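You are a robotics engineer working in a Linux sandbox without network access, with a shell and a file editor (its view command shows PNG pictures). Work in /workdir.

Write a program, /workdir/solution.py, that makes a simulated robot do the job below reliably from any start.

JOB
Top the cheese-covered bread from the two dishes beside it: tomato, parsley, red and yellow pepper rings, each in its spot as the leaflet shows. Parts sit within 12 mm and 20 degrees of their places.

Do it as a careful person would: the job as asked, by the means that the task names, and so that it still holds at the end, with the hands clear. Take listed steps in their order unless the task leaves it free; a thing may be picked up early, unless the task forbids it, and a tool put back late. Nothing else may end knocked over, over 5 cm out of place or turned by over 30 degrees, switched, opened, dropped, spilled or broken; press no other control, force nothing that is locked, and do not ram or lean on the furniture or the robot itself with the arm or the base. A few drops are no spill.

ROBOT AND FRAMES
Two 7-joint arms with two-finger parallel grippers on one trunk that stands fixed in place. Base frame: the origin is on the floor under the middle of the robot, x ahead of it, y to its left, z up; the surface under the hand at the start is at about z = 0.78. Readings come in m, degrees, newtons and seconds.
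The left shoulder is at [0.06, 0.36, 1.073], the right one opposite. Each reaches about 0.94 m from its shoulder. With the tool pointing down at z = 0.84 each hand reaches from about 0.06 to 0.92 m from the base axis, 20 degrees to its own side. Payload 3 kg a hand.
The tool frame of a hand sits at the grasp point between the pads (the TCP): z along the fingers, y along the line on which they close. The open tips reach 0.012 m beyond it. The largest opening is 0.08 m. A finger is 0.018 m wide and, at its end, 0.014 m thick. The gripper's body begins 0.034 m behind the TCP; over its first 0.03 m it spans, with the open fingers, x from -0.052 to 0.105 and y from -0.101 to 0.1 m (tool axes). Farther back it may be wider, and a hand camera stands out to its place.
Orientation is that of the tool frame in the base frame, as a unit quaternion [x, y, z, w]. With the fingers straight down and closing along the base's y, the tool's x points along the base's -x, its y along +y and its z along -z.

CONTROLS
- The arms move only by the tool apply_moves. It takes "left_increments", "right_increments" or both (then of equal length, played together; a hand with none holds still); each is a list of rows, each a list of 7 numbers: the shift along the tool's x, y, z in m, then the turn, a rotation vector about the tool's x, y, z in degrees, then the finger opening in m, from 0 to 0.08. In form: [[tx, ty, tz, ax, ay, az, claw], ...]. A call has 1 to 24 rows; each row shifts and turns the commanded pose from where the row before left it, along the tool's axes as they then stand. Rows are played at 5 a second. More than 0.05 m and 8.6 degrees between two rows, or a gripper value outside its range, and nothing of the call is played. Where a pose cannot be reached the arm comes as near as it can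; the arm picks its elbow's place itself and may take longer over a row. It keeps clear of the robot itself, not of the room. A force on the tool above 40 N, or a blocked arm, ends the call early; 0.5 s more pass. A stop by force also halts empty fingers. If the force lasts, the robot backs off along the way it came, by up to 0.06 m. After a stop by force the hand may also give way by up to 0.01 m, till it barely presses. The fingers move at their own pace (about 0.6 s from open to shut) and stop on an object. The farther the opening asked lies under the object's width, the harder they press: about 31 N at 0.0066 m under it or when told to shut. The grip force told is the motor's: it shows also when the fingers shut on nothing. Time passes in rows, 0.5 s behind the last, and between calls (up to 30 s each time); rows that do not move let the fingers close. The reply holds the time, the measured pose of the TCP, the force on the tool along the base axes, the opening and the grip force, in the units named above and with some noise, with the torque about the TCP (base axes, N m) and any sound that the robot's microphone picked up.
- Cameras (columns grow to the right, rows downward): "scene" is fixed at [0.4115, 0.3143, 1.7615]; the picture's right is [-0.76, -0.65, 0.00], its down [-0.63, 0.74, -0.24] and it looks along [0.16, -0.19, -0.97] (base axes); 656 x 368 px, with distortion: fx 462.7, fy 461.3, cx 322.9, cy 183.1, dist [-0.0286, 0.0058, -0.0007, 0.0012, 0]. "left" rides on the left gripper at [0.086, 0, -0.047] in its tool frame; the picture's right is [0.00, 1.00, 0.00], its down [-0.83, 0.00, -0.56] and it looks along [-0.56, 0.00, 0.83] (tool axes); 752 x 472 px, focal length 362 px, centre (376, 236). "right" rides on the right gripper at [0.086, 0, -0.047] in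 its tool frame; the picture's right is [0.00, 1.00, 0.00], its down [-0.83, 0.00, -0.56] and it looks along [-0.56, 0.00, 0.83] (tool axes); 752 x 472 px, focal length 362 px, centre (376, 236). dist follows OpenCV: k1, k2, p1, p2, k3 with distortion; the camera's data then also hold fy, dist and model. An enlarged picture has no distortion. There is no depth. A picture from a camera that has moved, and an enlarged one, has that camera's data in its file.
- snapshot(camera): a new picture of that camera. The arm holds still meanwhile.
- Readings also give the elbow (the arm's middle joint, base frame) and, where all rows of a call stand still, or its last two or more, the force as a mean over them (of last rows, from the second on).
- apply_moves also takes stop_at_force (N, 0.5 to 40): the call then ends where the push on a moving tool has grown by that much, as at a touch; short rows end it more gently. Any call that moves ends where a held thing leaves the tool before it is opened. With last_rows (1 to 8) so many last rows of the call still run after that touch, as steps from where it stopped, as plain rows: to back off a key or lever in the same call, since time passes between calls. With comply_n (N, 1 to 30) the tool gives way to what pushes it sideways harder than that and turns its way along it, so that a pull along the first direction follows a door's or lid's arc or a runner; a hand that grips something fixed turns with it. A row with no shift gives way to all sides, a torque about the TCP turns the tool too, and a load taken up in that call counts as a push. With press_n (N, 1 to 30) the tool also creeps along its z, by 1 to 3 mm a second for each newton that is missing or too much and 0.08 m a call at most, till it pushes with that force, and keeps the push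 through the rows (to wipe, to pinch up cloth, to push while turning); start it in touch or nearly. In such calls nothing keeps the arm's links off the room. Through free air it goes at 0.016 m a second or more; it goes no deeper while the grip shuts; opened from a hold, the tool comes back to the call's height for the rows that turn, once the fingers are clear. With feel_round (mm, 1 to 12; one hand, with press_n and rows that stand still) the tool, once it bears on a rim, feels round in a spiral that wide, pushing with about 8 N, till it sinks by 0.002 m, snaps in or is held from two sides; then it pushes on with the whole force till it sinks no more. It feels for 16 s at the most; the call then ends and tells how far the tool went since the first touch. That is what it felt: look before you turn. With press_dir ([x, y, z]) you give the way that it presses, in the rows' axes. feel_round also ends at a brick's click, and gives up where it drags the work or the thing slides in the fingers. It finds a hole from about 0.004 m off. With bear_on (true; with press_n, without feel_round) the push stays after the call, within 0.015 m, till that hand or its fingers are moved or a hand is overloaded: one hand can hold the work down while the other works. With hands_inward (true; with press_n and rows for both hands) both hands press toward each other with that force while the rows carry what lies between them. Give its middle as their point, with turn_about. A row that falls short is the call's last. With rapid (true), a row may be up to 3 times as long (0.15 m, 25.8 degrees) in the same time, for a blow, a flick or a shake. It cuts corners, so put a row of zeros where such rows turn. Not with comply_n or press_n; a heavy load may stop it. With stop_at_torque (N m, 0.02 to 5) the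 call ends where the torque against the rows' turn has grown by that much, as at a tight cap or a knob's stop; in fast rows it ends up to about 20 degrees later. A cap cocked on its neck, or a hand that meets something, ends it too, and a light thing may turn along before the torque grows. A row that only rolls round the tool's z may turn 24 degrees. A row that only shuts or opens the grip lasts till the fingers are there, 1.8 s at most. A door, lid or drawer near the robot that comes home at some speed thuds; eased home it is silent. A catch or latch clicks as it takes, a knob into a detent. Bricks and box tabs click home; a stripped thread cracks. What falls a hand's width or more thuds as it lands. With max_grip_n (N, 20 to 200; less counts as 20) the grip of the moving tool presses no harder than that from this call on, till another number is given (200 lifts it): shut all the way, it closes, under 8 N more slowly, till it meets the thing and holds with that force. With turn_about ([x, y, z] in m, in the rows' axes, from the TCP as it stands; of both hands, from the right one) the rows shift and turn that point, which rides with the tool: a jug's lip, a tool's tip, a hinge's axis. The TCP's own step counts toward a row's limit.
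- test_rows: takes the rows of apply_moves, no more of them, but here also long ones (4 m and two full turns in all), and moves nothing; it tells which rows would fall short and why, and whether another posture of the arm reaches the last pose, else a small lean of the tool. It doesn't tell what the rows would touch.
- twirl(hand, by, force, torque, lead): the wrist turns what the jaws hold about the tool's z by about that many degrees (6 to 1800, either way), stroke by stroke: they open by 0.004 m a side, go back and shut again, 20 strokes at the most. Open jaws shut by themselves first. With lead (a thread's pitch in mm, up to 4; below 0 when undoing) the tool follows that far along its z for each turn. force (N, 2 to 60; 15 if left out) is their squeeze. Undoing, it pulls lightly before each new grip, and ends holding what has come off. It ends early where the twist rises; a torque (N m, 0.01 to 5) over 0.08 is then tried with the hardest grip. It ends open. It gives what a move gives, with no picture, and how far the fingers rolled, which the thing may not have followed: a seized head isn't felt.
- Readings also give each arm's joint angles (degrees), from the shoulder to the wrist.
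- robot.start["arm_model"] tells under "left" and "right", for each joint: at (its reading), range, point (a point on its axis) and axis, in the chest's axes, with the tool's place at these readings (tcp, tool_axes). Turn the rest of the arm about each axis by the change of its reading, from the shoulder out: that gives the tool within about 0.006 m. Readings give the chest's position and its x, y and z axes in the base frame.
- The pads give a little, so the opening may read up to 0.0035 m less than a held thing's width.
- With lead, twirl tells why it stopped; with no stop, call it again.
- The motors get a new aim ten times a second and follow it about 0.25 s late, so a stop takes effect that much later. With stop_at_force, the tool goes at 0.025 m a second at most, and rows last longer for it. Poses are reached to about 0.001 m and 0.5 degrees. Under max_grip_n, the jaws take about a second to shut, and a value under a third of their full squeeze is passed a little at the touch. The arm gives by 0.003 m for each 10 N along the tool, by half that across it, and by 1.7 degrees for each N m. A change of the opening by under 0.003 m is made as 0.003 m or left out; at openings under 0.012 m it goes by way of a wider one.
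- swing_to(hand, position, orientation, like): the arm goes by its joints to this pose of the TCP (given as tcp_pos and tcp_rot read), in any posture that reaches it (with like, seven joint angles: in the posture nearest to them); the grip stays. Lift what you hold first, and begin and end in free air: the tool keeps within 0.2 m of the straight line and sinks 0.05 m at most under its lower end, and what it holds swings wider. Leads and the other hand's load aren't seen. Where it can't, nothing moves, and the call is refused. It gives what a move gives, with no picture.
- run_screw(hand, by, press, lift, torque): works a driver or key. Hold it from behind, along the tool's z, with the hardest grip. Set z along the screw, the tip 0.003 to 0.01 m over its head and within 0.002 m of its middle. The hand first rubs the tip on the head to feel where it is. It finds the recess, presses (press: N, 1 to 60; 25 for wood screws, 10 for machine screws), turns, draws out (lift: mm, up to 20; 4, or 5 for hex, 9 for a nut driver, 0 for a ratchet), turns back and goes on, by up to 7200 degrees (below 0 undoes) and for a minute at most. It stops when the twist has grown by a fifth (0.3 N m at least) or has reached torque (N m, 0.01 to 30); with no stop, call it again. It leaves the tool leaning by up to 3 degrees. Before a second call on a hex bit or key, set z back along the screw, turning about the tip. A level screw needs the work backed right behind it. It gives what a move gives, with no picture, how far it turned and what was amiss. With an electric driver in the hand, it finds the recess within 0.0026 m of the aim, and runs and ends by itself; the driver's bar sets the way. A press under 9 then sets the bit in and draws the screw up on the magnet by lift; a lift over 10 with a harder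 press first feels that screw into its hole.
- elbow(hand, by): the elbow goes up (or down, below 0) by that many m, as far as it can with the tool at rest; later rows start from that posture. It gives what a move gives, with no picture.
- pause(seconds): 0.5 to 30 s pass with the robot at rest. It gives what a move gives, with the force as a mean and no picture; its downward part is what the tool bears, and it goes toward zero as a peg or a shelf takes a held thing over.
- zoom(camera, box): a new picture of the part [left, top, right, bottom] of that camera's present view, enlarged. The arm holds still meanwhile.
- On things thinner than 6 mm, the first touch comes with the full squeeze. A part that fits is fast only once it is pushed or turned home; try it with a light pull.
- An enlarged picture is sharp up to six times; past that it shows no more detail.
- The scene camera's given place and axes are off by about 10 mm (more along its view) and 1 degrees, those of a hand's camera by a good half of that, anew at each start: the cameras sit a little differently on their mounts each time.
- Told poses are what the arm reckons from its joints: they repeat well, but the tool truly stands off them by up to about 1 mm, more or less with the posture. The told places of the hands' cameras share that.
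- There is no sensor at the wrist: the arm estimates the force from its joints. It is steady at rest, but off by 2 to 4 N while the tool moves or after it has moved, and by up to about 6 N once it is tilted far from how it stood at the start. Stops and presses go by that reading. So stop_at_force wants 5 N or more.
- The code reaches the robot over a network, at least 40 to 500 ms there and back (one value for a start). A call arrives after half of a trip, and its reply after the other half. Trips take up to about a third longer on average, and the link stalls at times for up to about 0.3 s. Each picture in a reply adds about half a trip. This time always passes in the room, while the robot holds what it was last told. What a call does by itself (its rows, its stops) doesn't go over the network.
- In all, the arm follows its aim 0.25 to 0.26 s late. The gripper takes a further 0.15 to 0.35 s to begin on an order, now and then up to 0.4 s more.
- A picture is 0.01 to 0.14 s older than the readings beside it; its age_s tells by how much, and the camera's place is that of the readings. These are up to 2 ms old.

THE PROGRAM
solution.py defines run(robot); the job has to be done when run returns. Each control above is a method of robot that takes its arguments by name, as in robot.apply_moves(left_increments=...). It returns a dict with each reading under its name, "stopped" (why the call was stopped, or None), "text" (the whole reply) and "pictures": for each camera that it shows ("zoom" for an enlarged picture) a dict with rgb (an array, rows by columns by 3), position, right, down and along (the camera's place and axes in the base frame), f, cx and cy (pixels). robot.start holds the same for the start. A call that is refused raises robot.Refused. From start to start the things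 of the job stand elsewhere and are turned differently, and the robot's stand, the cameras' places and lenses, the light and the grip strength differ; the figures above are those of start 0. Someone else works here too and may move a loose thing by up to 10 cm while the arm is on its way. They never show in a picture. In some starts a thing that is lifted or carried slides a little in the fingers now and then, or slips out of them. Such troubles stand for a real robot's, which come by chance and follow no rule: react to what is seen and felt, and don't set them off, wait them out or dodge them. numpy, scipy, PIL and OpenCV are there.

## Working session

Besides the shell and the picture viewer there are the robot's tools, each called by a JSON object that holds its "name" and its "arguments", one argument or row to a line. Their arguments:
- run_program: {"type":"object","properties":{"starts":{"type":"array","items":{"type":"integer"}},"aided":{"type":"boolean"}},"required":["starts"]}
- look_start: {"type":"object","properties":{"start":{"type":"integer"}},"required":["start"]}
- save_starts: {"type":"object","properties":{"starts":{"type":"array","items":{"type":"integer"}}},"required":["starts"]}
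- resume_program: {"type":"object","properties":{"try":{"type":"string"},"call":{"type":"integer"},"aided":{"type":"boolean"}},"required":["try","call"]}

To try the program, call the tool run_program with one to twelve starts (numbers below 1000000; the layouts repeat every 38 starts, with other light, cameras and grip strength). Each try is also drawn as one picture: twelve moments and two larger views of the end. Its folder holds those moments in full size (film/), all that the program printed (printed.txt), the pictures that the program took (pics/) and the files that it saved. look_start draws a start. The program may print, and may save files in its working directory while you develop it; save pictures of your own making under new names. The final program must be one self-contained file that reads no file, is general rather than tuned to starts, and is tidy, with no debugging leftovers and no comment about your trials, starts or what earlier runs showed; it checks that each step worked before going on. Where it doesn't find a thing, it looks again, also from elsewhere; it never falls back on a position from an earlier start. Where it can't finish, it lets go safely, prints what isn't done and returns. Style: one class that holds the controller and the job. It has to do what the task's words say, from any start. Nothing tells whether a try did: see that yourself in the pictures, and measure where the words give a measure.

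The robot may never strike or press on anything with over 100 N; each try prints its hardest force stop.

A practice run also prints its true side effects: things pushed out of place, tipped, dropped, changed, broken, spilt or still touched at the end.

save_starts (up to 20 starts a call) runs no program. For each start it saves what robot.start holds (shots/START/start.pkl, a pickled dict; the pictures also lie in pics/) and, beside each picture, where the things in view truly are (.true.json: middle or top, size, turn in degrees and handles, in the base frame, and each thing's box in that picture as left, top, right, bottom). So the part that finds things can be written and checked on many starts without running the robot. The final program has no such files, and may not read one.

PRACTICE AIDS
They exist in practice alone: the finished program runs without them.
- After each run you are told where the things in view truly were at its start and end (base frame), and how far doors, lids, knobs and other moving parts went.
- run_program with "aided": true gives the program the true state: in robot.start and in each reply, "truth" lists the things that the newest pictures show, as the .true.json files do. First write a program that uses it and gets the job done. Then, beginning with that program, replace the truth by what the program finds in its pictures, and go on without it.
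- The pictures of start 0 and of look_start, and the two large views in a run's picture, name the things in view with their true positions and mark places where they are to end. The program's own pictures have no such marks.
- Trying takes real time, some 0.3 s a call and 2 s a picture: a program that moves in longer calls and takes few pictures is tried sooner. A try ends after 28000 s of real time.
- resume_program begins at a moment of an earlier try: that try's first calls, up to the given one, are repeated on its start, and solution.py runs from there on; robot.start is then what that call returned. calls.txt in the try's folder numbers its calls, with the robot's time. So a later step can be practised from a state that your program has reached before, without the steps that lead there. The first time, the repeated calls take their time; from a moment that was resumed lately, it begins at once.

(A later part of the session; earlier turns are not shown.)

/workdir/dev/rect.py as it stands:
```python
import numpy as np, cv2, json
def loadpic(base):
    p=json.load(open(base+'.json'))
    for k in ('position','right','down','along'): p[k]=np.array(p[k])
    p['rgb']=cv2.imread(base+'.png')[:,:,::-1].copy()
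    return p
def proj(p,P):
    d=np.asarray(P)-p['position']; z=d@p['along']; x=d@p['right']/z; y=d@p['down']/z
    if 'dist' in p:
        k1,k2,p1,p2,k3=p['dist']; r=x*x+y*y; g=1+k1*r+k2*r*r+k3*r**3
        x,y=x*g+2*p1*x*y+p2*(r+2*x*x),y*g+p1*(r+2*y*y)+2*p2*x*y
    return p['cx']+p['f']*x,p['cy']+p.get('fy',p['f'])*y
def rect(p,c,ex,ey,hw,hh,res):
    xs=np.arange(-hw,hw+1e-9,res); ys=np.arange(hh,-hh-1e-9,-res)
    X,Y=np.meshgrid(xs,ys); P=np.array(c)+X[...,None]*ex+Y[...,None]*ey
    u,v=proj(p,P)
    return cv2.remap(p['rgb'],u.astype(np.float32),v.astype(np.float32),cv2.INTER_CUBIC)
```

```bash
cd /workdir && diff dev/main.py solution.py && wc -l dev/main.py && sed -n 1,420p dev/main.py
```

```text
809 dev/main.py
"""Tops the cheese-covered bread with tomato, pepper rings and parsley as the leaflet shows.

Lengths are in metres and angles in degrees. A pose of the hand is an array
[x, y, z, azimuth, lean]: the hand camera looks towards the azimuth, and the
lean tips the fingers back from it.
"""
from collections import Counter, namedtuple
from contextlib import suppress

import cv2
import numpy as np
from scipy.optimize import least_squares
from scipy.spatial.transform import Rotation

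# Heights of the surfaces, and of the hand on its ways.
TABLE, DISH_FLOOR, BOARD_TOP, CHEESE_TEXTURE, BREAD_TOP = 0.780, 0.784, 0.796, 0.812, 0.814
LEAFLET_TOP, CLEAR_HEIGHT, PARK_HEIGHT = 1.045, 0.87, 1.15
HOVER, CARRY = 0.06, 0.024

# The robot: shoulders in the base frame, camera and hull in the tool frame.
SIDE = {'left': 1, 'right': -1}
SHOULDER = {hand: np.array([0.06, 0.36 * side, 1.073]) for hand, side in SIDE.items()}
CAMERA = np.array([0.086, 0, -0.047])
SIGHT_LINE = np.array([-0.42, 0, 0.907])
FINGERS_IN_VIEW = 0.32
FINGER = np.array([[x, y] for x in np.linspace(-0.009, 0.009, 5) for y in (0, 0.007, 0.014)])
HULL = np.array([[x, y * side, z] for side in (1, -1) for x, y, z in (
    (0, 0.054, 0.012), (0.035, 0.101, -0.034), (-0.035, 0.101, -0.034), (-0.052, 0.05, -0.034),
    (0.105, 0.035, -0.034), (0.035, 0.105, -0.1), (-0.035, 0.105, -0.1), (0.06, 0.06, -0.25),
    (-0.06, 0.06, -0.25))])
LEANS = (0, 12, 20, 26)

View = namedtuple('View', 'rgb position axes focal centre bend fingers')
Colour = namedtuple('Colour', 'hue spread chroma')
Grip = namedtuple('Grip', 'width thickness opening least_force tip_height')
Shape = namedtuple('Shape', 'name colour outline hole halo height depth period grip', defaults=(None,))
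Place = namedtuple('Place', 'shape xy yaw z score', defaults=(TABLE, 1.0))
Hold = namedtuple('Hold', 'cost place pose rise')


def wrap(angle, period=360):
    return (angle + period / 2) % period - period / 2


def heading(angle):
    return np.stack([np.cos(np.radians(angle)), np.sin(np.radians(angle))], -1)


def bearing(vector):
    return np.degrees(np.arctan2(vector[1], vector[0]))


def spin(angle):
    c, s = heading(angle)
    return np.array([[c, -s], [s, c]])


def length(vectors):
    return np.linalg.norm(vectors, axis=-1)


def to_base(place, points):
    return place.xy + np.asarray(points) @ spin(place.yaw).T


def to_local(place, points):
    return (np.asarray(points) - place.xy) @ spin(place.yaw)


def outside(place, points):
    """How far the points lie outside a rectangular thing; below zero inside it."""
    return (abs(to_local(place, points)) - place.shape.outline.max(0)).max(-1)


def tool_axes(pose):
    (c, s), (k, n) = heading(pose[3]), heading(pose[4])
    return np.array([[-c * k, -s, -c * n], [-s * k, c, -s * n], [n, 0, -k]])


def raised(pose, by):
    return pose + [0, 0, by, 0, 0]


def lobed(radius, lobe=0.0):
    angles = np.arange(0, 360, 5)
    return heading(angles) * (radius + lobe * heading(3 * angles)[:, :1])


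def rounded(width, depth, corner):
    arc = heading(np.arange(2.5, 360, 5))
    return np.sign(arc) * (np.array([width, depth]) / 2 - corner) + corner * arc


# A shape has its colour (None: white) inside the outline, and lacks it in the hole and the halo.
# The outline stands at the given height, reaches down by the depth and repeats with the period.
RING = lobed(0.0156, 0.0009), lobed(0.0113, 0.0012), lobed(0.0186, 0.0009), 0.009, 0.009, 120
RING_GRIP = Grip(0.032, 0.009, 0.0307, 0.7, 0.002)
RED = Shape('red pepper ring', Colour(3, 13, 50), *RING, RING_GRIP)
YELLOW = Shape('yellow pepper ring', Colour(52, 15, 85), *RING, RING_GRIP)
GREEN = Shape('green pepper ring', Colour(105, 30, 22), *RING, RING_GRIP)
TOMATO = Shape('tomato slice', Colour(4, 17, 45), lobed(0.0152), None, lobed(0.018), 0.009, 0.008, 120,
               Grip(0.031, 0.009, 0.0281, 0.7, 0.002))
TUFT = Shape('parsley tuft', Colour(110, 35, 18), lobed(0.0102), None, lobed(0.0135), 0.0105, 0.0075, 360,
             Grip(0.022, 0.014, 0.0205, 1.5, 0.0035))
BREAD = Shape('bread', Colour(12, 17, 95), rounded(0.114, 0.11, 0.008), rounded(0.101, 0.097, 0.006),
              rounded(0.126, 0.122, 0.012), 0.014, 0.003, 90)
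CHEESE = Shape('cheese', Colour(55, 14, 30), rounded(0.1, 0.096, 0.006), None,
               rounded(0.16, 0.156, 0.02), 0.016, 0, 90)
BOARD = Shape('board', Colour(33, 11, 55), rounded(0.218, 0.188, 0.02), None,
              rounded(0.238, 0.208, 0.03), 0.016, 0, 180)
DISH = Shape('dish', None, rounded(0.179, 0.189, 0.016), None, rounded(0.198, 0.208, 0.026), 0.011, 0, 180)
LEAFLET = Shape('leaflet', None, rounded(0.42, 0.008, 0) + [0, 0.008], None,
                rounded(0.46, 0.016, 0) + [0, 0.004], 0, 0, 360)

# How far the leaves of a tuft stand out, from 0 to 9, every 5 degrees round it as the leaflet draws it.
LEAVES = [int(digit) for digit in '457876444433221100235664323334688778776446665333222222222334443467557975']

# The leaflet's steps in their order, with the spots in the bread's frame (y towards the leaflet).
RECIPE = ((TOMATO, (0, 0)),
          (RED, (-0.033, 0.033)), (RED, (0.033, -0.033)),
          (YELLOW, (0.033, 0.033)), (YELLOW, (-0.033, -0.033)),
          (TUFT, (0, 0.0395)), (TUFT, (0, -0.0395)), (TUFT, (-0.04, 0)), (TUFT, (0.04, 0)))
DISH_SPOTS = ((-0.25, 0), (0.225, 0))


def white_of(rgb):
    """The colour cast of a picture, from its bright and nearly grey pixels."""
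    pixels = rgb[::4, ::4].reshape(-1, 3).astype(float)
    pixels = pixels[(pixels.min(1) > 90) & (pixels.max(1) < 252)]
    ratios, white = np.log(pixels / pixels[:, 1:2]), np.zeros(3)
    for window in (0.2, 0.12, 0.08, 0.05):
        near = ratios[abs(ratios - white).max(1) < window]
        if len(near):
            white = np.median(near, 0)
    return np.exp(white)


def balanced(rgb, white):
    """The picture without its colour cast. What is overexposed stays white."""
    return np.minimum(rgb / white, 255 / white.max()).astype(np.float32)


def remount(view, error):
    """The view of a camera that sits off its given place by a shift and a rotation vector."""
    return view._replace(position=view.position + view.axes @ error[:3],
                         axes=view.axes @ Rotation.from_rotvec(error[3:]).as_matrix())


def slopes(view, xy, z):
    """Directions (right and down per unit along the view) in which points appear."""
    local = (xy - view.position[:2]) @ view.axes[:2] + (z - view.position[2]) * view.axes[2]
    return np.clip(local[..., :2] / np.maximum(local[..., 2:], 1e-6), -2, 2)


def ground(view, slope, z):
    """Where those directions meet the height z."""
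    rays = slope @ view.axes[:, :2].T + view.axes[:, 2]
    return view.position[:2] + rays[..., :2] * (z - view.position[2]) / rays[..., 2:]


def grid(half, cell):
    steps = np.arange(-half, half + 1) * cell
    return np.stack(np.meshgrid(steps, steps), -1)


def top_view(view, xy, z, half, cell):
    """The plane at height z round xy as seen from straight above, and which of it is in view."""
    slope = slopes(view, xy + grid(half, cell), z)
    pixels = view.centre + view.focal * slope * (1 + view.bend * (slope ** 2).sum(-1, keepdims=True))
    seen = ((pixels >= 0) & (pixels <= np.subtract(view.rgb.shape[1::-1], 1))).all(-1)
    image = cv2.remap(view.rgb, pixels.astype(np.float32), None, cv2.INTER_LINEAR)
    return cv2.GaussianBlur(image, (0, 0), 0.7), seen & (slope[..., 1] < view.fingers)


def tints(image, seen, colour):
    """Maps of +1 where the colour is, -1 where it is not and 0 out of view: from strict to lax."""
    hue, saturation, value = cv2.split(cv2.cvtColor(image, cv2.COLOR_RGB2HSV))
    for level in (1.0, 0.7, 0.5):
        if colour is None:
            fit = np.minimum((0.17 - saturation) / 0.05, (value - 60 - 70 * level) / 20)
        else:
            fit = np.minimum((colour.spread - abs(wrap(hue - colour.hue))) / 3,
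                             (saturation * value / (colour.chroma * level) - 1) * 4)
        yield np.clip(fit, -1, 1) * seen


def stencil(shape, yaw, eye, cell):
    """Weights that score the silhouette of a shape, as seen from eye, against its surroundings."""
    shrink = eye[2] / (eye[2] + np.linspace(0, shape.depth, 5))
    half = int((length(shape.halo).max() + length(eye[:2]) * (1 - shrink[-1])) / cell) + 3

    def layers(outline):
        drawn = np.zeros((len(shrink), 2 * half + 1, 2 * half + 1), np.uint8)
        for layer, scale in zip(drawn, shrink):
            corners = (eye[:2] + (outline @ spin(yaw).T - eye[:2]) * scale) / cell + half
            cv2.fillPoly(layer, [np.round(corners * 16).astype(np.int32)], 1, shift=4)
        return drawn

    body = layers(shape.outline).any(0)
    if shape.hole is not None:
        body &= ~layers(shape.hole).all(0)
    around = layers(shape.halo).any(0) & ~body
    return cv2.GaussianBlur((body / body.sum() - around / around.sum()).astype(np.float32) / 2, (0, 0), 1.2)


def matches(view, shape, xy, z, search, cell, yaws, count=1):
    """The best places, with scores up to 1, for a shape that stands at height z near xy."""
    stencils = [stencil(shape, yaw, view.position - [*xy, z + shape.height], cell) for yaw in yaws]
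    steps = int(search / cell)
    maps = list(tints(*top_view(view, xy, z + shape.height, len(stencils[0]) // 2 + steps, cell), shape.colour))
    scores = np.array([np.max([cv2.matchTemplate(m, s, cv2.TM_CCORR) for m in maps], 0) for s in stencils])
    best, found = scores.max(0), []
    for _ in range(count):
        _, score, _, (column, row) = cv2.minMaxLoc(best)
        yaw = yaws[scores[:, row, column].argmax()]
        found.append(Place(shape, xy + (np.array([column, row]) - steps) * cell, yaw, z, score))
        cv2.circle(best, (column, row), int(1.5 * shape.outline.max() / cell), -1, -1)
    return found


def measure(view, part, search):
    """The exact place of a part. A ring's lobes tell its turn, and so do the tomato's seeds."""
    yaws = np.arange(0, 120, 4) if part.shape.hole is not None else [part.yaw]
    part = matches(view, part.shape, part.xy, part.z, search, 0.0004, yaws)[0]
    if part.shape is TOMATO:
        image, _ = top_view(view, part.xy, part.z + TOMATO.height, 40, 0.0003)
        spots = grid(40, 0.0003) @ [1, 1j]
        seeds = (image[..., 1] - image[..., 2]) * np.exp(3j * np.angle(spots))
        part = part._replace(yaw=np.angle(seeds[abs(abs(spots) - 0.0088) < 0.002].mean(), deg=True) / 3)
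    return part


def leaf_turn(view, tuft):
    """The turn of a tuft, from its ragged outline as seen from nearly straight above."""
    green = next(tints(*top_view(view, tuft.xy, tuft.z + 0.006, 70, 0.0002), TUFT.colour))
    reach = cv2.warpPolar(green, (70, 360), (70, 70), 70, cv2.INTER_LINEAR).sum(1)
    waves = np.fft.rfft(LEAVES).conj() * np.fft.rfft(reach)[:len(LEAVES) // 2 + 1]
    waves[:3] *= (0, 0, 0.25)  # Size, offset and a slanted view make the longest waves.
    return np.fft.irfft(waves, 360).argmax()


def mount_error(views, xy):
    """The camera's true seat: the one that puts the cheese at the same place in all views."""
    marks, pairs = [], []
    for view in views:
        image, seen = top_view(view, xy, CHEESE_TEXTURE, 110, 0.0005)
        grey = cv2.normalize(image[..., 1], None, 0, 255, cv2.NORM_MINMAX, cv2.CV_8U)
        points, looks = cv2.SIFT_create(contrastThreshold=0.02).detectAndCompute(grey, seen.astype(np.uint8))
        if len(points) < 20:
            raise RuntimeError('the cheese is not in view')
        marks.append((view, xy + (cv2.KeyPoint_convert(points) - 110) * 0.0005, looks))
    for (first, p, p_looks), (second, q, q_looks) in zip(marks, marks[1:] + marks[:1]):
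        found = [a for a, b in cv2.BFMatcher().knnMatch(p_looks, q_looks, k=2) if a.distance < 0.8 * b.distance]
        if len(found) < 10:
            raise RuntimeError('the views of the cheese do not match')
        p, q = p[[m.queryIdx for m in found]], q[[m.trainIdx for m in found]]
        good = length(p - q - np.median(p - q, 0)) < 0.004
        pairs.append([(first, slopes(first, p[good], CHEESE_TEXTURE)),
                      (second, slopes(second, q[good], CHEESE_TEXTURE))])

    def gaps(error):
        return [np.subtract(*(ground(remount(view, error), slope, CHEESE_TEXTURE) for view, slope in pair))
                for pair in pairs]

    usual = np.array([0.005] * 3 + [0.01] * 3)
    error = least_squares(lambda e: np.append(np.vstack(gaps(e)), e / usual * 0.001), np.zeros(6),
                          loss='soft_l1', f_scale=0.0005, x_scale=usual).x
    if not all(len(gap) > 7 and np.median(length(gap)) < 0.001 for gap in gaps(error)):
        raise RuntimeError('the views of the cheese do not agree')
    return error


class PizzaJob:
    """The controller and the job. One hand works while the other is parked.

    A step that fails raises RuntimeError with the hand empty; the job then looks afresh and goes on.
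    """

    def __init__(self, robot):
        self.robot = robot
        self.readings = robot.start
        self.hand, self.opening, self.free_gaps = 'right', 0.08, []
        self.whites, self.mounts = {}, {}
        self.bread = self.board = self.leaflet = None
        self.dishes, self.parts = [], []
        self.viewpoint, self.failed_azimuths = 0, []

    # Moving the hand

    def reading(self, name):
        return self.readings[f'{self.hand}_{name}']

    def azimuth(self, xy, angle):
        """The angle as the wrist has to take it, within its range, when the hand is at xy."""
        middle = bearing(xy - SHOULDER[self.hand][:2]) - 45 * SIDE[self.hand]
        return middle + wrap(angle - middle)

    def pose(self):
        position, axes = np.array(self.reading('tcp_pos')), Rotation.from_quat(self.reading('tcp_rot')).as_matrix()
        return np.array([*position, self.azimuth(position[:2], bearing(axes[:, 1]) - 90),
                         np.degrees(np.arcsin(axes[2, 0]))])

    def rows(self, poses, step, turn):
        """Increments that lead straight from pose to pose."""
        start, rows = self.pose(), []
        position, axes = start[:3], Rotation.from_quat(self.reading('tcp_rot')).as_matrix()
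        for end in poses:
            count = int(max(length((end - start)[:3]) / step, length((end - start)[3:]) / turn)) + 1
            for pose in np.linspace(start, end, count + 1)[1:]:
                rotation = Rotation.from_matrix(axes.T @ tool_axes(pose)).as_rotvec(degrees=True)
                rows.append(np.r_[(pose[:3] - position) @ axes, rotation, self.opening].tolist())
                position, axes = pose[:3], tool_axes(pose)
            start = end
        return rows

    def play(self, rows, **options):
        """Plays the rows and tells whether all of them ran. Meeting something is a failure."""
        for first in range(0, len(rows), 24):
            self.readings = self.robot.apply_moves(**{f'{self.hand}_increments': rows[first:first + 24]}, **options)
            stopped = self.readings['stopped']
            if stopped and 'left the tool' not in stopped:
                raise RuntimeError(stopped)
            if stopped:
                return False
        self.free_gaps.append(self.reading('finger_gap'))
        return True

    def move(self, poses, step=0.04, within=0.006, **options):
        """Moves through the poses and makes sure that the hand has reached the last one."""
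        for _ in range(5):
            ended = self.play(self.rows(poses, step, 7) + [[0] * 6 + [self.opening]], **options)
            miss, poses = self.pose() - poses[-1], poses[-1:]
            if length(miss[:3]) < within and abs(miss[3:]).max() < 2:
                return
            if ended and length(miss[:3]) > 0.02:
                break
        raise RuntimeError('the hand did not get where it was sent')

    def set_fingers(self, opening):
        self.opening = float(opening)
        self.play([[0] * 6 + [self.opening]])

    def strain(self, pose):
        """A cost for a pose that is near the ends of the arm's reach or the wrist's range."""
        along = tool_axes(pose)[:, 2]
        wrist = pose[:3] - 0.207 * along - SHOULDER[self.hand]
        stretch = np.hypot(wrist @ along, length(np.cross(wrist, along)) - 0.088)
        twist = (pose[3] - bearing(pose[:3] - SHOULDER[self.hand])) * SIDE[self.hand]
        if not 0.18 < stretch < 0.712 or abs(twist + 45) > 152:
            return np.inf
        return max(0, stretch - 0.685) * 120 + max(0, 0.26 - stretch) * 40 + max(0, abs(twist) - 60) / 50

    def leaflet_gap(self, pose):
        """How far the hand stays from the leaning leaflet, or above it while its place is unknown."""
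        hull = pose[:3] + HULL @ tool_axes(pose).T
        gap = hull[:, 2] - LEAFLET_TOP
        if self.leaflet:
            x, y = to_local(self.leaflet, hull[:, :2]).T
            gap = np.max([gap, abs(x) - 0.24, 0.45 * (hull[:, 2] - TABLE) - 0.89 * y], 0)
        return gap.min()

    def passes_leaflet(self, poses, gap):
        return all(self.leaflet_gap(pose) > gap for a, b in zip(poses, poses[1:]) for pose in np.linspace(a, b, 9))

    def route(self, goal, onward=()):
        """A way to the goal, up and round the shoulder, from which the onward poses are in reach."""
        shoulder = SHOULDER[self.hand][:2]

        def polar(pose, floor, reach):
            angle = bearing(pose[:2] - shoulder)
            return np.array([min(length(pose[:2] - shoulder), reach), angle, max(pose[2], floor), *pose[3:]])

        for floor, reach in ((CLEAR_HEIGHT, 1.0), (CLEAR_HEIGHT, 0.6), (0.95, 0.6), (1.12, 0.55)):
            swing = np.linspace(polar(self.pose(), floor, reach), polar(goal, floor, reach), 4)
            swing[1:3, 0] = np.maximum(swing[1:3, 0], 0.33)
            way = [np.r_[shoulder + radius * heading(angle), rest] for radius, angle, *rest in
                   (polar(self.pose(), CLEAR_HEIGHT, 1), *swing, polar(goal, CLEAR_HEIGHT, 1))] + [goal]
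            way = [b for a, b in zip([self.pose()] + way, way) if abs(b - a).max() > 1e-4] or [goal]
            if self.passes_leaflet(way, 0.01) and self.passes_leaflet(onward, 0.002):
                rows = self.rows(way + list(onward), 0.4, 90)
                if 'short' not in self.robot.test_rows(**{f'{self.hand}_increments': rows})['text']:
                    return way
        return None

    def park(self):
        angle = 68 * SIDE[self.hand]
        way = self.route(np.r_[SHOULDER[self.hand][:2] + 0.33 * heading(angle), PARK_HEIGHT, angle, 0])
        if not way:
            raise RuntimeError(f'the {self.hand} hand has no way out')
        self.move(way, within=0.02)

    def change_hands(self):
        """Parks the working hand and lets the other one work from now on."""
        self.park()
        self.hand, self.opening = 'left' if self.hand == 'right' else 'right', 0.08

    # Looking

    def look(self, camera=None, box=None):
        """A view by the working hand's camera, or another; enlarged if a box is given."""
        camera = camera or self.hand
        reply = self.robot.zoom(camera=camera, box=box) if box else self.robot.snapshot(camera=camera)
        picture = reply['pictures']['zoom' if box else camera]
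        if camera not in self.whites:
            self.whites[camera] = white_of(picture['rgb'])
        view = View(balanced(picture['rgb'], self.whites[camera]), np.array(picture['position']),
                    np.array([picture[axis] for axis in ('right', 'down', 'along')]).T,
                    np.array([picture['f'], picture.get('fy', picture['f'])]),
                    np.array([picture['cx'], picture['cy']]), picture.get('dist', [0])[0],
                    FINGERS_IN_VIEW if camera in SIDE else np.inf)
        return remount(view, self.mounts.get(camera, np.zeros(6)))

    def close_up(self, view, place):
        """An enlargement of the part of the present view that shows this thing."""
        rim = to_base(place, place.shape.halo)
        pixels = view.centre + view.focal * np.vstack([slopes(view, rim, place.z + up) for up in (0, 0.03)])
        size = np.array(view.rgb.shape[1::-1])
        half = size * min(0.5, (np.ptp(pixels, axis=0) / size).max() / 2)
        middle = np.clip((pixels.min(0) + pixels.max(0)) / 2, half, size - half)
        return self.look(box=np.r_[middle - half, middle + half].astype(int).tolist())
```

```bash
cd /workdir && sed -n 420,830p dev/main.py
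```

```text
        return self.look(box=np.r_[middle - half, middle + half].astype(int).tolist())

    def look_down(self, xy, height, turn=0, slant=0):
        """Takes the hand's camera to that height over xy, as far as the arm allows without a slant."""
        self.opening = 0.08
        for aside in (0, 25, -25, 50, -50):
            for lean in (10, 20, 0, -15, -30):
                angle = bearing(xy - SHOULDER[self.hand][:2]) + turn + aside + self.viewpoint
                pose = np.array([0, 0, 0, self.azimuth(xy, angle), max(lean - slant, -30)], float)
                sight = tool_axes(pose) @ SIGHT_LINE
                pose[:3] = np.r_[xy, BOARD_TOP] + sight * height / sight[2] - tool_axes(pose) @ CAMERA
                way = self.strain(pose) < 4 and self.leaflet_gap(pose) > 0.025 and self.route(pose)
                if way:
                    self.move(way, within=0.02)
                    return self.look()
        raise RuntimeError('there is no way to look at the table')

    def bread_guesses(self):
        """Likely places of the bread: its last one, then by the scene camera, then by the hand's."""
        if self.bread:
            yield self.bread.xy
        for angle in (None, -40, 0, -75):
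            if angle is None:
                view = self.look('scene')
            else:
                view = self.look_down(SHOULDER[self.hand][:2] + 0.5 * heading(angle * SIDE[self.hand]), 0.42)
            patches = matches(view, CHEESE, np.array([0.5, 0]), BOARD_TOP, 0.65, 0.003, np.arange(0, 90, 10), 4)
            scored = [(patch.score + matches(view, BREAD, patch.xy, BOARD_TOP, 0.015, 0.0015,
                                             np.arange(0, 90, 5))[0].score, patch.xy) for patch in patches]
            yield from (xy for score, xy in sorted(scored, key=lambda s: -s[0])[:2] if score > 0.6)

    def find_leaflet(self, view, bread):
        """The leaflet's foot: a white edge beyond one side of the bread with print behind it."""
        edges = []
        for yaw in bread.yaw + np.arange(0, 360, 90):
            edge = matches(view, LEAFLET, to_base(bread._replace(yaw=yaw), (0.11, 0.15)), TABLE, 0.13, 0.002,
                           yaw + np.arange(-30, 31, 1.5))[0]
            image, seen = top_view(view, to_base(edge, (0, 0.05)), TABLE, 25, 0.002)
            if edge.score > 0.45 and (np.ptp(image, axis=2) * seen > 50).mean() > 0.05:
                edges.append(edge)
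        return max(edges, key=lambda edge: edge.score, default=None)

    def find_bread(self):
        """Finds the bread, its board and the leaflet from high above, and gives that view."""
        for xy in self.bread_guesses():
            view = self.look_down(xy, 0.35)
            bread = matches(view, BREAD, xy, BOARD_TOP, 0.12, 0.002, np.arange(0, 90, 3))[0]
            if bread.score > 0.25 and length(bread.xy - xy) > 0.05:
                view = self.look_down(bread.xy, 0.35)
            leaflet = bread.score > 0.25 and (self.find_leaflet(view, bread) or self.leaflet)
            if leaflet:
                front = (self.bread or leaflet).yaw
                yaws = front + wrap(bread.yaw - front, 90) + np.arange(-4, 4.1, 0.5)
                self.bread, self.leaflet = matches(view, BREAD, bread.xy, BOARD_TOP, 0.012, 0.0007, yaws)[0], leaflet
                self.board = matches(view, BOARD, self.bread.xy, TABLE, 0.1, 0.002, np.arange(0, 180, 3))[0]
                return view
        raise RuntimeError('the bread and its leaflet are not found')

    def calibrate(self):
        """Measures the seat of the hand's camera. The first view is repeated, to tell a moved bread."""
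        views = [self.look_down(self.bread.xy, height, turn * SIDE[self.hand])
                 for height, turn in ((0.28, 0), (0.22, -65), (0.17, 55), (0.28, 0))]
        self.mounts[self.hand] = mount_error(views, self.bread.xy)

    def find_dish(self, xy):
        """Finds the dish near xy, from right above it, and gives it with that view."""
        for turn in (0, 0, 40, -40):
            view = self.look_down(xy, 0.28, turn)
            dish = matches(view, DISH, xy, TABLE, 0.12, 0.002, np.arange(0, 180, 3))[0]
            if dish.score > 0.4 and length(dish.xy - xy) < 0.045:
                return dish, view
            xy = dish.xy if dish.score > 0.2 else xy
        raise RuntimeError('a dish is not found')

    def supports(self):
        """The things that parts may lie on, highest first, each with the height of its floor."""
        return [(self.bread, BREAD_TOP), (self.board, BOARD_TOP)] + [(dish, DISH_FLOOR) for dish in self.dishes]

    def list_parts(self, sights):
        """Lists the parts that the views show, each view round the thing that it was aimed at."""
        found = []
        for view, aim in sights:
            for shape in (TOMATO, RED, YELLOW, GREEN, TUFT):
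                for rough in matches(view, shape, aim.xy, BOARD_TOP, 0.19, 0.001, (0, 40, 80), 6):
                    slope = slopes(view, rough.xy, BOARD_TOP + shape.height)
                    z = next((z for thing, z in self.supports()
                              if outside(thing, ground(view, slope, z + shape.height)) < 0), TABLE)
                    xy = ground(view, slope, z + shape.height)
                    x, y = to_local(self.leaflet, xy)
                    if rough.score > 0.25 and (abs(x) > 0.24 or y < 0):
                        part = measure(view, Place(shape, xy, 0, z), 0.005)
                        if shape is TUFT:
                            part = part._replace(yaw=leaf_turn(view, part))
                        blur = length(view.position - [*xy, z]) / view.focal[0]
                        found.append((part.score - 150 * blur - length(xy - view.position[:2]), part))
        self.parts = []
        for _, part in sorted(found, key=lambda f: -f[0]):
            if part.score > 0.53 and not any(length(part.xy - other.xy) < 0.016
                                             and abs(part.shape.colour.hue - other.shape.colour.hue) < 20
                                             for other in self.parts):
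                self.parts.append(part)

    def all_in_sight(self):
        clear = Counter(part.shape.name for part in self.parts if part.score > 0.65)
        return not Counter(shape.name for shape, _ in RECIPE) - clear

    def survey(self):
        """Looks afresh at the bread and, unless it is finished, at both dishes.

        While parts are unaccounted for, as when one reflects a lamp, it looks from other sides too.
        """
        view = self.find_bread()
        if self.hand not in self.mounts:
            self.calibrate()
            view = self.find_bread()
        sights = [(view, self.bread), (self.close_up(view, self.bread), self.bread)]
        self.list_parts(sights)
        if not self.missing():
            return
        dishes = []
        for xy in [dish.xy for dish in self.dishes] or to_base(self.bread, DISH_SPOTS):
            dish, view = self.find_dish(xy)
            dishes.append(dish)
            sights += [(view, dish), (self.close_up(view, dish), dish)]
        self.dishes = dishes
        self.list_parts(sights)
        for turn in (-60, 60):
            for thing in (self.bread, *self.dishes):
                if not self.all_in_sight():
                    with suppress(RuntimeError):
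                        view = self.look_down(thing.xy, 0.22, turn, slant=20)
                        sights += [(view, thing), (self.close_up(view, thing), thing)]
                        self.list_parts(sights)

    # Planning

    def seated(self, shape, spot):
        """The part that lies in this spot as the leaflet shows, if there is one."""
        for part in self.parts:
            if (part.shape is shape and length(to_local(self.bread, part.xy) - spot) < 0.009
                    and abs(wrap(part.yaw - self.bread.yaw, shape.period)) < 12):
                return part
        return None

    def missing(self):
        return [step for step, (shape, spot) in enumerate(RECIPE) if not self.seated(shape, spot)]

    def loose(self, shape):
        """The parts of this shape that are in no spot yet; only those astray on the bread, if any are."""
        done = [self.seated(*step) for step in RECIPE]
        parts = [part for part in self.parts if part.shape is shape and all(part is not other for other in done)]
        return [part for part in parts if part.z == BREAD_TOP] or parts

    def grasp_pose(self, place, angle, lean, rise):
        """The pose with the pads round a part and the finger tips just over what it lies on."""
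        c, s = heading(lean)
        height = place.shape.grip.tip_height + 0.012 * c + 0.009 * s
        xy = place.xy + heading(angle) * (height - place.shape.height / 2) * s / c
        return np.array([*xy, place.z + height + rise, self.azimuth(xy, angle), lean])

    def crowding(self, place, angle, opening, others):
        """A cost for the fingers beside a part, and their rise to stay over other parts, rims and edges."""
        grip = place.shape.grip
        fingers = FINGER + [0, opening / 2]
        fingers = to_base(place._replace(yaw=angle), np.vstack([fingers, -fingers]))
        rooms, tips = [0.004], [place.z + grip.tip_height]
        for other in others:
            rooms.append(min(length(fingers - other.xy).min(), length(place.xy - other.xy) - grip.width / 2)
                         - other.shape.grip.width / 2)
            if rooms[-1] < -0.001:
                tips.append(other.z + other.shape.grip.thickness + 0.001)
        for thing, floor in self.supports():
            edge = outside(thing, fingers)
            if floor > tips[0]:
                rooms.append(edge.min())
            if edge.min() < 0:
                tips.append(floor + (np.clip(edge.max() + 0.012, 0, 0.0085) if floor == DISH_FLOOR else 0.0015))
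        rise = max(tips) - tips[0]
        return (0.004 - max(min(rooms), -0.001) + rise) * 1500, rise

    def holds(self, places, opening, others):
        """The ways to have the fingers round a part at the first of the places, or else at another."""
        for angle in places[0].yaw + np.arange(0, 180, 7.5):
            costs, rises = np.transpose([self.crowding(place, angle, opening, others) for place in places])
            costs += [length(place.xy - places[0].xy) * 400 for place in places]
            place, rise = places[costs.argmin()], rises[costs.argmin()]
            for pose in (self.grasp_pose(place, angle + flip, lean, rise) for flip in (0, 180) for lean in LEANS):
                gap = self.leaflet_gap(pose)
                cost = costs.min() + self.strain(pose) + pose[4] / 16 + max(0, 0.02 - gap) * 150
                if gap > 0.003 and np.isfinite(cost):
                    yield Hold(cost, place, pose, rise)

    def free_place(self, part):
        """The place with the most room round it in the dish nearest to a part."""
        dish = min(self.dishes, key=lambda dish: length(dish.xy - part.xy))
        xy = max(to_base(dish, grid(2, 0.02).reshape(-1, 2)),
                 key=lambda xy: min(length(xy - other.xy) for other in self.parts))
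        return part._replace(xy=xy, z=DISH_FLOOR)

    def carries(self, part, spot):
        """The ways, with their costs, to bring a part to the spot turned as on the leaflet.

        A part that lies too awkwardly for that may be brought to a free place in a dish instead.
        """
        shape, others = part.shape, [other for other in self.parts if other is not part]
        shifts = sorted((shift for shift in grid(3, 0.002).reshape(-1, 2) if length(shift) < 0.0061), key=length)
        goals = [Place(shape, xy, self.bread.yaw, BREAD_TOP) for xy in to_base(self.bread, np.add(spot, shifts))]
        puts = [put for put in self.holds(goals, shape.grip.width + 0.003, others) if not put.rise]
        rests = list(self.holds([self.free_place(part)], shape.grip.width + 0.003, others))
        detour = 12 + min((put.cost for put in puts), default=20)
        for take in self.holds([part], shape.grip.width + 0.007, others):
            cost = take.cost + 20 * max(0, 0.65 - part.score)
            cost += 2 * sum(abs(take.pose[3] - failed) < 20 for failed in self.failed_azimuths)
            for put in (put for put in puts + rests if put.pose[4] == take.pose[4]):
                turn = put.pose[3] - take.pose[3]
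                askew = abs(wrap(part.yaw + turn - self.bread.yaw, shape.period))
                extra = askew if put.place.z == BREAD_TOP else detour + askew / 90
                yield cost + put.cost + abs(turn) / 90 + extra, take, put

    def carry_way(self, take, put):
        """The poses over the two ends of a carry, just high enough to clear the toppings."""
        return [raised(hold.pose, BREAD_TOP + CARRY - hold.place.z) for hold in (take, put)]

    def plan(self, shape, spot):
        """Chooses a loose part and the holds at both ends of its carry, and gives the way to it."""
        options = [option for part in self.loose(shape) for option in self.carries(part, spot)]
        if not options:
            raise RuntimeError(f'no {shape.name} can be brought to its spot')
        angles = np.array([(take.pose[3], put.pose[3]) for _, take, put in options])
        costs = np.array([cost for cost, _, _ in options]) + abs(angles[:, 0] - self.pose()[3]) / 360
        for _ in range(16):
            best = costs.argmin()
            _, take, put = options[best]
            put = put._replace(pose=raised(put.pose, take.rise))
            way = self.route(raised(take.pose, HOVER), [take.pose, *self.carry_way(take, put), put.pose])
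            if way:
                return way, take, put
            costs += 1.5 * (abs(angles - angles[best]) < 25).sum(1) ** 2
        raise RuntimeError(f'the {shape.name} is out of reach')

    # Handling

    def lower(self, pose):
        """Comes down on a pose, the last part slowly and ready to stop at a touch."""
        self.move([raised(pose, 0.014)], step=0.015, within=0.002)
        self.move([pose], step=0.003, within=0.0012, stop_at_force=8)

    def rise(self):
        pose = self.pose()
        self.move([raised(pose, 0.015), raised(pose, HOVER)], step=0.015)

    def pinch(self, grip):
        """Closes on a part a millimetre at a time, until it is just held.

        The jaws stop on millimetre steps and squeeze hard when asked for less than the
        step they are on, so each opening is asked a little above one of these steps.
        """
        for opening in grip.opening - 0.001 * np.arange(5):
            phase = np.angle(np.exp(2000j * np.pi * np.array(self.free_gaps)).sum()) / (2000 * np.pi)
            self.set_fingers(phase + round(opening - phase, 3) + 0.00029)
            if self.reading('grip_force') > grip.least_force:
                return
            self.free_gaps = []
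            self.set_fingers(grip.width + 0.007)
        raise RuntimeError('the fingers found nothing to hold')

    def check_load(self, view, put):
        """Checks that the part is still held. Gives the pose that sets it down as it now sits."""
        pose, shape = self.pose(), put.place.shape
        due = put.place._replace(xy=put.place.xy + (pose - put.pose)[:2], z=put.place.z + (pose - put.pose)[2])
        seen = measure(view._replace(fingers=np.inf), due, 0.012)
        if seen.score < 0.5 and self.reading('grip_force') < 0.4:
            return None
        shift = seen.xy - due.xy
        if seen.score < 0.5 or length(shift) < 0.003:
            return raised(put.pose, 0.001)
        slant = (view.position[:2] - due.xy) / (view.position[2] - due.z - shape.height)
        sunk = np.clip(shift @ slant / (slant @ slant), 0, 0.007)
        return put.pose + np.r_[sunk * slant - shift, 0.001 + sunk, 0, 0]

    def check_bread(self, view):
        """Makes sure that the bread has stayed: its rim or one of its toppings shows in place."""
        rim = matches(view, BREAD, self.bread.xy, BOARD_TOP, 0.008, 0.001, self.bread.yaw + np.arange(-12, 13, 2))[0]
        marks = [(part, measure(view, part, 0.008), 0.6) for part in self.parts if part.z == BREAD_TOP]
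        if not any(seen.score > least and length(seen.xy - was.xy) < 0.0045
                   and abs(wrap(seen.yaw - was.yaw, was.shape.period)) < 9
                   for was, seen, least in [(self.bread, rim, 0.1)] + marks):
            raise RuntimeError('the bread is not where it was')

    def deliver(self, take, put):
        """Carries the held part to its spot, or back to where it lay if it cannot go there."""
        over_take, over_put = self.carry_way(take, put)
        try:
            self.move([over_take], step=0.015)
            self.move([over_put], step=0.025)
            view = self.look()
            pose = self.check_load(view, put)
            if pose is not None:
                if put.place.z == BREAD_TOP:
                    self.check_bread(view)
                self.lower(pose)
        except RuntimeError:
            self.move([np.r_[self.pose()[:2], over_put[2], self.pose()[3:]]], step=0.015)
            self.move([over_take], step=0.025)
            self.lower(raised(take.pose, 0.001))
            raise
        if pose is None:
            raise RuntimeError(f'the {put.place.shape.name} has slipped out')

    def lay(self, shape, spot, slack):
        """Brings one part to its spot and checks how it lies there.

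        The slack says how far a close look at the part may differ from the survey.
        """
        way, take, put = self.plan(shape, spot)
        self.failed_azimuths.append(take.pose[3])
        self.opening, self.free_gaps = shape.grip.width + 0.012, []
        self.move(way)
        part = measure(self.look(), take.place, 0.02)
        turn = wrap(part.yaw - take.place.yaw, shape.period)
        if part.score < 0.45 or length(part.xy - take.place.xy) > 0.005 * slack or abs(turn) > 12 * slack:
            raise RuntimeError(f'the {shape.name} is not where it was')
        self.parts = [other for other in self.parts if other is not take.place]
        take = take._replace(place=part, pose=self.grasp_pose(part, take.pose[3] + turn, take.pose[4], take.rise))
        self.opening = shape.grip.width + 0.007
        try:
            self.lower(take.pose)
            self.pinch(shape.grip)
            self.deliver(take, put)
        finally:
            self.set_fingers(max(self.opening, shape.grip.width + 0.003))
            self.rise()
        part = measure(self.look(), put.place, 0.012)
        self.parts.append(part)
        if part.score < 0.4 or not self.seated(shape, spot):
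            raise RuntimeError(f'the {shape.name} is not in its spot yet')
        self.failed_azimuths.clear()

    # The job

    def make_room(self):
        """Lifts both hands over the leaflet and parks them, which frees the scene camera's view."""
        for hand in ('right', 'left'):
            self.hand = hand
            self.move([raised(self.pose(), PARK_HEIGHT - self.pose()[2])], within=0.02)
            self.park()

    def next_steps(self, steps):
        """The steps in their order, unless a part lies astray on the bread: the uppermost goes first."""
        for shape in (TUFT, YELLOW, RED, TOMATO):
            due = [step for step in steps if RECIPE[step][0] is shape]
            if due and due[0] != steps[0] and any(part.z == BREAD_TOP for part in self.loose(shape)):
                return due[:1]
        return steps

    def top_bread(self):
        """Lays what is missing until a fresh look shows it finished, or the tries are used up."""
        tries, failures = Counter(), Counter()
        for attempt in range(24):
            step, self.viewpoint = None, (0, 20, -20)[attempt % 3]
            try:
                self.survey()
                steps = [step for step in self.missing() if tries[step] < 7]
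                if not steps:
                    return
                for step in self.next_steps(steps):
                    tries[step] += 1
                    self.lay(*RECIPE[step], slack=tries[step])
            except (RuntimeError, self.robot.Refused) as trouble:
                print(f'Looking again: {trouble}')
                failures[step] += 1
                if failures[step] % 3 == 0:
                    self.change_hands()

    def run(self):
        try:
            self.make_room()
            self.top_bread()
            self.park()
        except (RuntimeError, self.robot.Refused) as trouble:
            print(f'Stopped: {trouble}')
        for step in self.missing():
            shape, spot = RECIPE[step]
            print(f'Not done: the {shape.name} at {spot}')
        if not self.missing():
            print('The bread is topped as the leaflet shows.')


def run(robot):
    PizzaJob(robot).run()
```

```bash
cd /workdir && cat dev/ty.py; echo ------; cat dev/build.sh; echo ------; cat dev/off.py; ls runs | tail -40; ls shots | head -50
```

```text
from off import *
import time
for run,i in (('025_start24',2),('025_start24',-1),('025_start9',-1),('025_start5',1),('025_start0',5),('025_start2',1)):
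    R=Run('/workdir/runs/'+run); x=R.surveys[i]; j=R.job; j.list_parts(R.sights(x)); j.hand='left'
    print(run,i,j.missing(),j.next_steps(j.missing()))
    for p in j.parts:
        if any(0<length(p.xy-q.xy)<.03 for q in j.parts): print('   ',p.shape.name,(p.xy*1000).round(),p.z,'%.2f'%p.score)
    shape,spot=RECIPE[j.next_steps(j.missing())[0]]
    for part in j.loose(shape):
        t=time.time(); o=list(j.carries(part,spot))
        for z in(BREAD_TOP,DISH_FLOOR):
            b=min((q for q in o if q[2].place.z==z),key=lambda q:q[0],default=None)
            if b: print('  ',shape.name,(part.xy*1000).round(),z,'cost %.1f take %.1f rise %.1f put %.1f'%(b[0],b[1].cost,b[1].rise*1000,b[2].cost),b[1].pose[3:],'%.1fs'%(time.time()-t))
------
#!/bin/bash
# usage: build.sh [hookfile]
cd /workdir; python - "$1" <<'P'
import sys
hook=open(sys.argv[1]).read().strip() if sys.argv[1] else 'pass'
open('solution.py','w').write(open('dev/main.py').read()+open('dev/debug.py').read().replace('HOOK',hook))
P
python -m py_compile solution.py
------
"""Offline replay of the perception over logged runs."""
import sys,re,json,pickle,glob,importlib,os; sys.path.insert(0,'/workdir/dev')
import main
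from main import *
from mont import mont
from rect import loadpic
from rv import picmap,bgr
cv2.setNumThreads(1)
SH={'tomato':TOMATO,'red pe':RED,'yellow':YELLOW,'green ':GREEN,'parsle':TUFT,'bread':BREAD,'board':BOARD,'leafle':LEAFLET,'dish':DISH}
PAT=r'(tomato|red pe|yellow|green |parsle|bread|board|leafle|dish) \[\s*([-\d.]+)\s+([-\d.]+)\s*\] y([-\d]+) z([\d.]+) s([-\d.]+)'
def place(m): return Place(SH[m[1]],np.array([float(m[2]),float(m[3])])/1000,float(m[4]),float(m[5]),float(m[6]))
class Fake:
    start={}
    def snapshot(s,camera): return {'pictures':{camera:s.p}}
class Run:
    def __init__(s,run):
        s.run=run; s.pm=picmap(run); s.job=PizzaJob(Fake()); s.job.mounts,s.job.whites=pickle.load(open(f'{run}/cams.pkl','rb'))
        s.surveys=[]; s.saws=[]; L=open(run+'/log.txt').read().split('\n'); cur=None
        for i,l in enumerate(L):
            m=re.match(r'survey call (\d+) t \S+ (\w+)',l)
            if m: cur=dict(n=int(m[1]),hand=m[2],things=[]); s.surveys.append(cur); laid=None
            m=re.match(r'\s+'+PAT,l)
            if m: cur['things'].append(place(m))
            m=re.match(r'\s+saw (\d+) (.*)',l)
            if m:
                p=place(re.match(PAT,m[2])); kind='carry' if p.z>.82 else 'post' if p.z>.8 else 'hover'
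                if laid is None: laid=[q for q in cur['things'] if q.shape.grip and q.z==BREAD_TOP and q.score>.6]
                if not(kind=='carry' and s.saws and s.saws[-1]['n']==int(m[1])): s.saws.append(dict(n=int(m[1]),p=p,kind=kind,hand=cur['hand'],bread=cur['things'][0],laid=list(laid)))
                if kind=='post': laid.append(p)
        ns=[x['n'] for x in s.surveys]+[1e9]
        for x,e in zip(s.surveys,ns[1:]): x['zooms']=[n for n,f in s.pm.items() if 'zoom' in f and x['n']<n<=e]
        s.surveys=[x for x in s.surveys if x['things']]
    def view(s,n,hand='left'):
        p=loadpic(s.pm[n]); s.job.robot.p=p; return s.job.look(hand)
    def sights(s,x):
        j=s.job; t=x['things']; j.bread,j.board,j.leaflet=t[:3]; j.dishes=[p for p in t if p.shape is DISH]; j.hand=x['hand']
        aims=[j.bread]+j.dishes
        return [(s.view(n-d,x['hand']),a) for n,a in zip(x['zooms'],aims) for d in(1,0)]
def pmap(f,items):
    from multiprocessing import Pool
    with Pool(min(8,os.cpu_count())) as p: return p.map(f,items,1)
024_start20
024_start21
024_start22
024_start25
024_start39
024_start41
024_start47
025_start0
025_start16
025_start2
025_start24
025_start5
025_start9
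026_start0
026_start12
026_start24
026_start3
026_start5
026_start9
027_start10004
027_start1103
027_start11031
027_start2054
027_start3005
027_start4108
027_start5021
027_start6010
027_start7037
027_start76
027_start8026
027_start9015
028_start49
028_start51
028_start54
028_start56
028_start61
029_start54
030_start14
030_start54
031_start54
0
1
10
11
12
13
14
15
16
17
18
19
2
20
21
22
23
24
25
3
4
5
6
7
8
9
```

```bash
cd /workdir && diff <(sed -n '/def crowding/,/def holds/p' dev/main_v2.py) <(sed -n '/def crowding/,/def holds/p' dev/main.py); ls runs | grep -E 'start(23|61|99|[0-9]+)$' | awk -F_start '{ if ($2 % 38 == 23) print }'
```

```text
2c2
<         """A cost for a part and the fingers beside it coming close to other parts, rims and edges."""
---
>         """A cost for the fingers beside a part, and their rise to stay over other parts, rims and edges."""
6,8c6,11
<         room = min((min(length(fingers - other.xy).min(), length(place.xy - other.xy) - grip.width / 2)
<                     - other.shape.grip.width / 2 for other in others), default=1)
<         cost = max(0, 0.004 - room) * 1500 if room > -0.001 else np.inf
---
>         rooms, tips = [0.004], [place.z + grip.tip_height]
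>         for other in others:
>             rooms.append(min(length(fingers - other.xy).min(), length(place.xy - other.xy) - grip.width / 2)
>                          - other.shape.grip.width / 2)
>             if rooms[-1] < -0.001:
>                 tips.append(other.z + other.shape.grip.thickness + 0.001)
10,14c13,19
<             if floor == place.z == DISH_FLOOR and outside(thing, place.xy) < 0:
<                 cost += max(0, outside(thing, fingers).max() + 0.012 - grip.tip_height) * 700
<             elif floor >= place.z and outside(thing, place.xy) > 0:
<                 cost += max(0, 0.003 - outside(thing, fingers).min()) * 1500
<         return cost
---
>             edge = outside(thing, fingers)
>             if floor > tips[0]:
>                 rooms.append(edge.min())
>             if edge.min() < 0:
>                 tips.append(floor + (np.clip(edge.max() + 0.012, 0, 0.0085) if floor == DISH_FLOOR else 0.0015))
>         rise = max(tips) - tips[0]
>         return (0.004 - max(min(rooms), -0.001) + rise) * 1500, rise
003_start23
006_start23
019_start23
022_start23
028_start61
```

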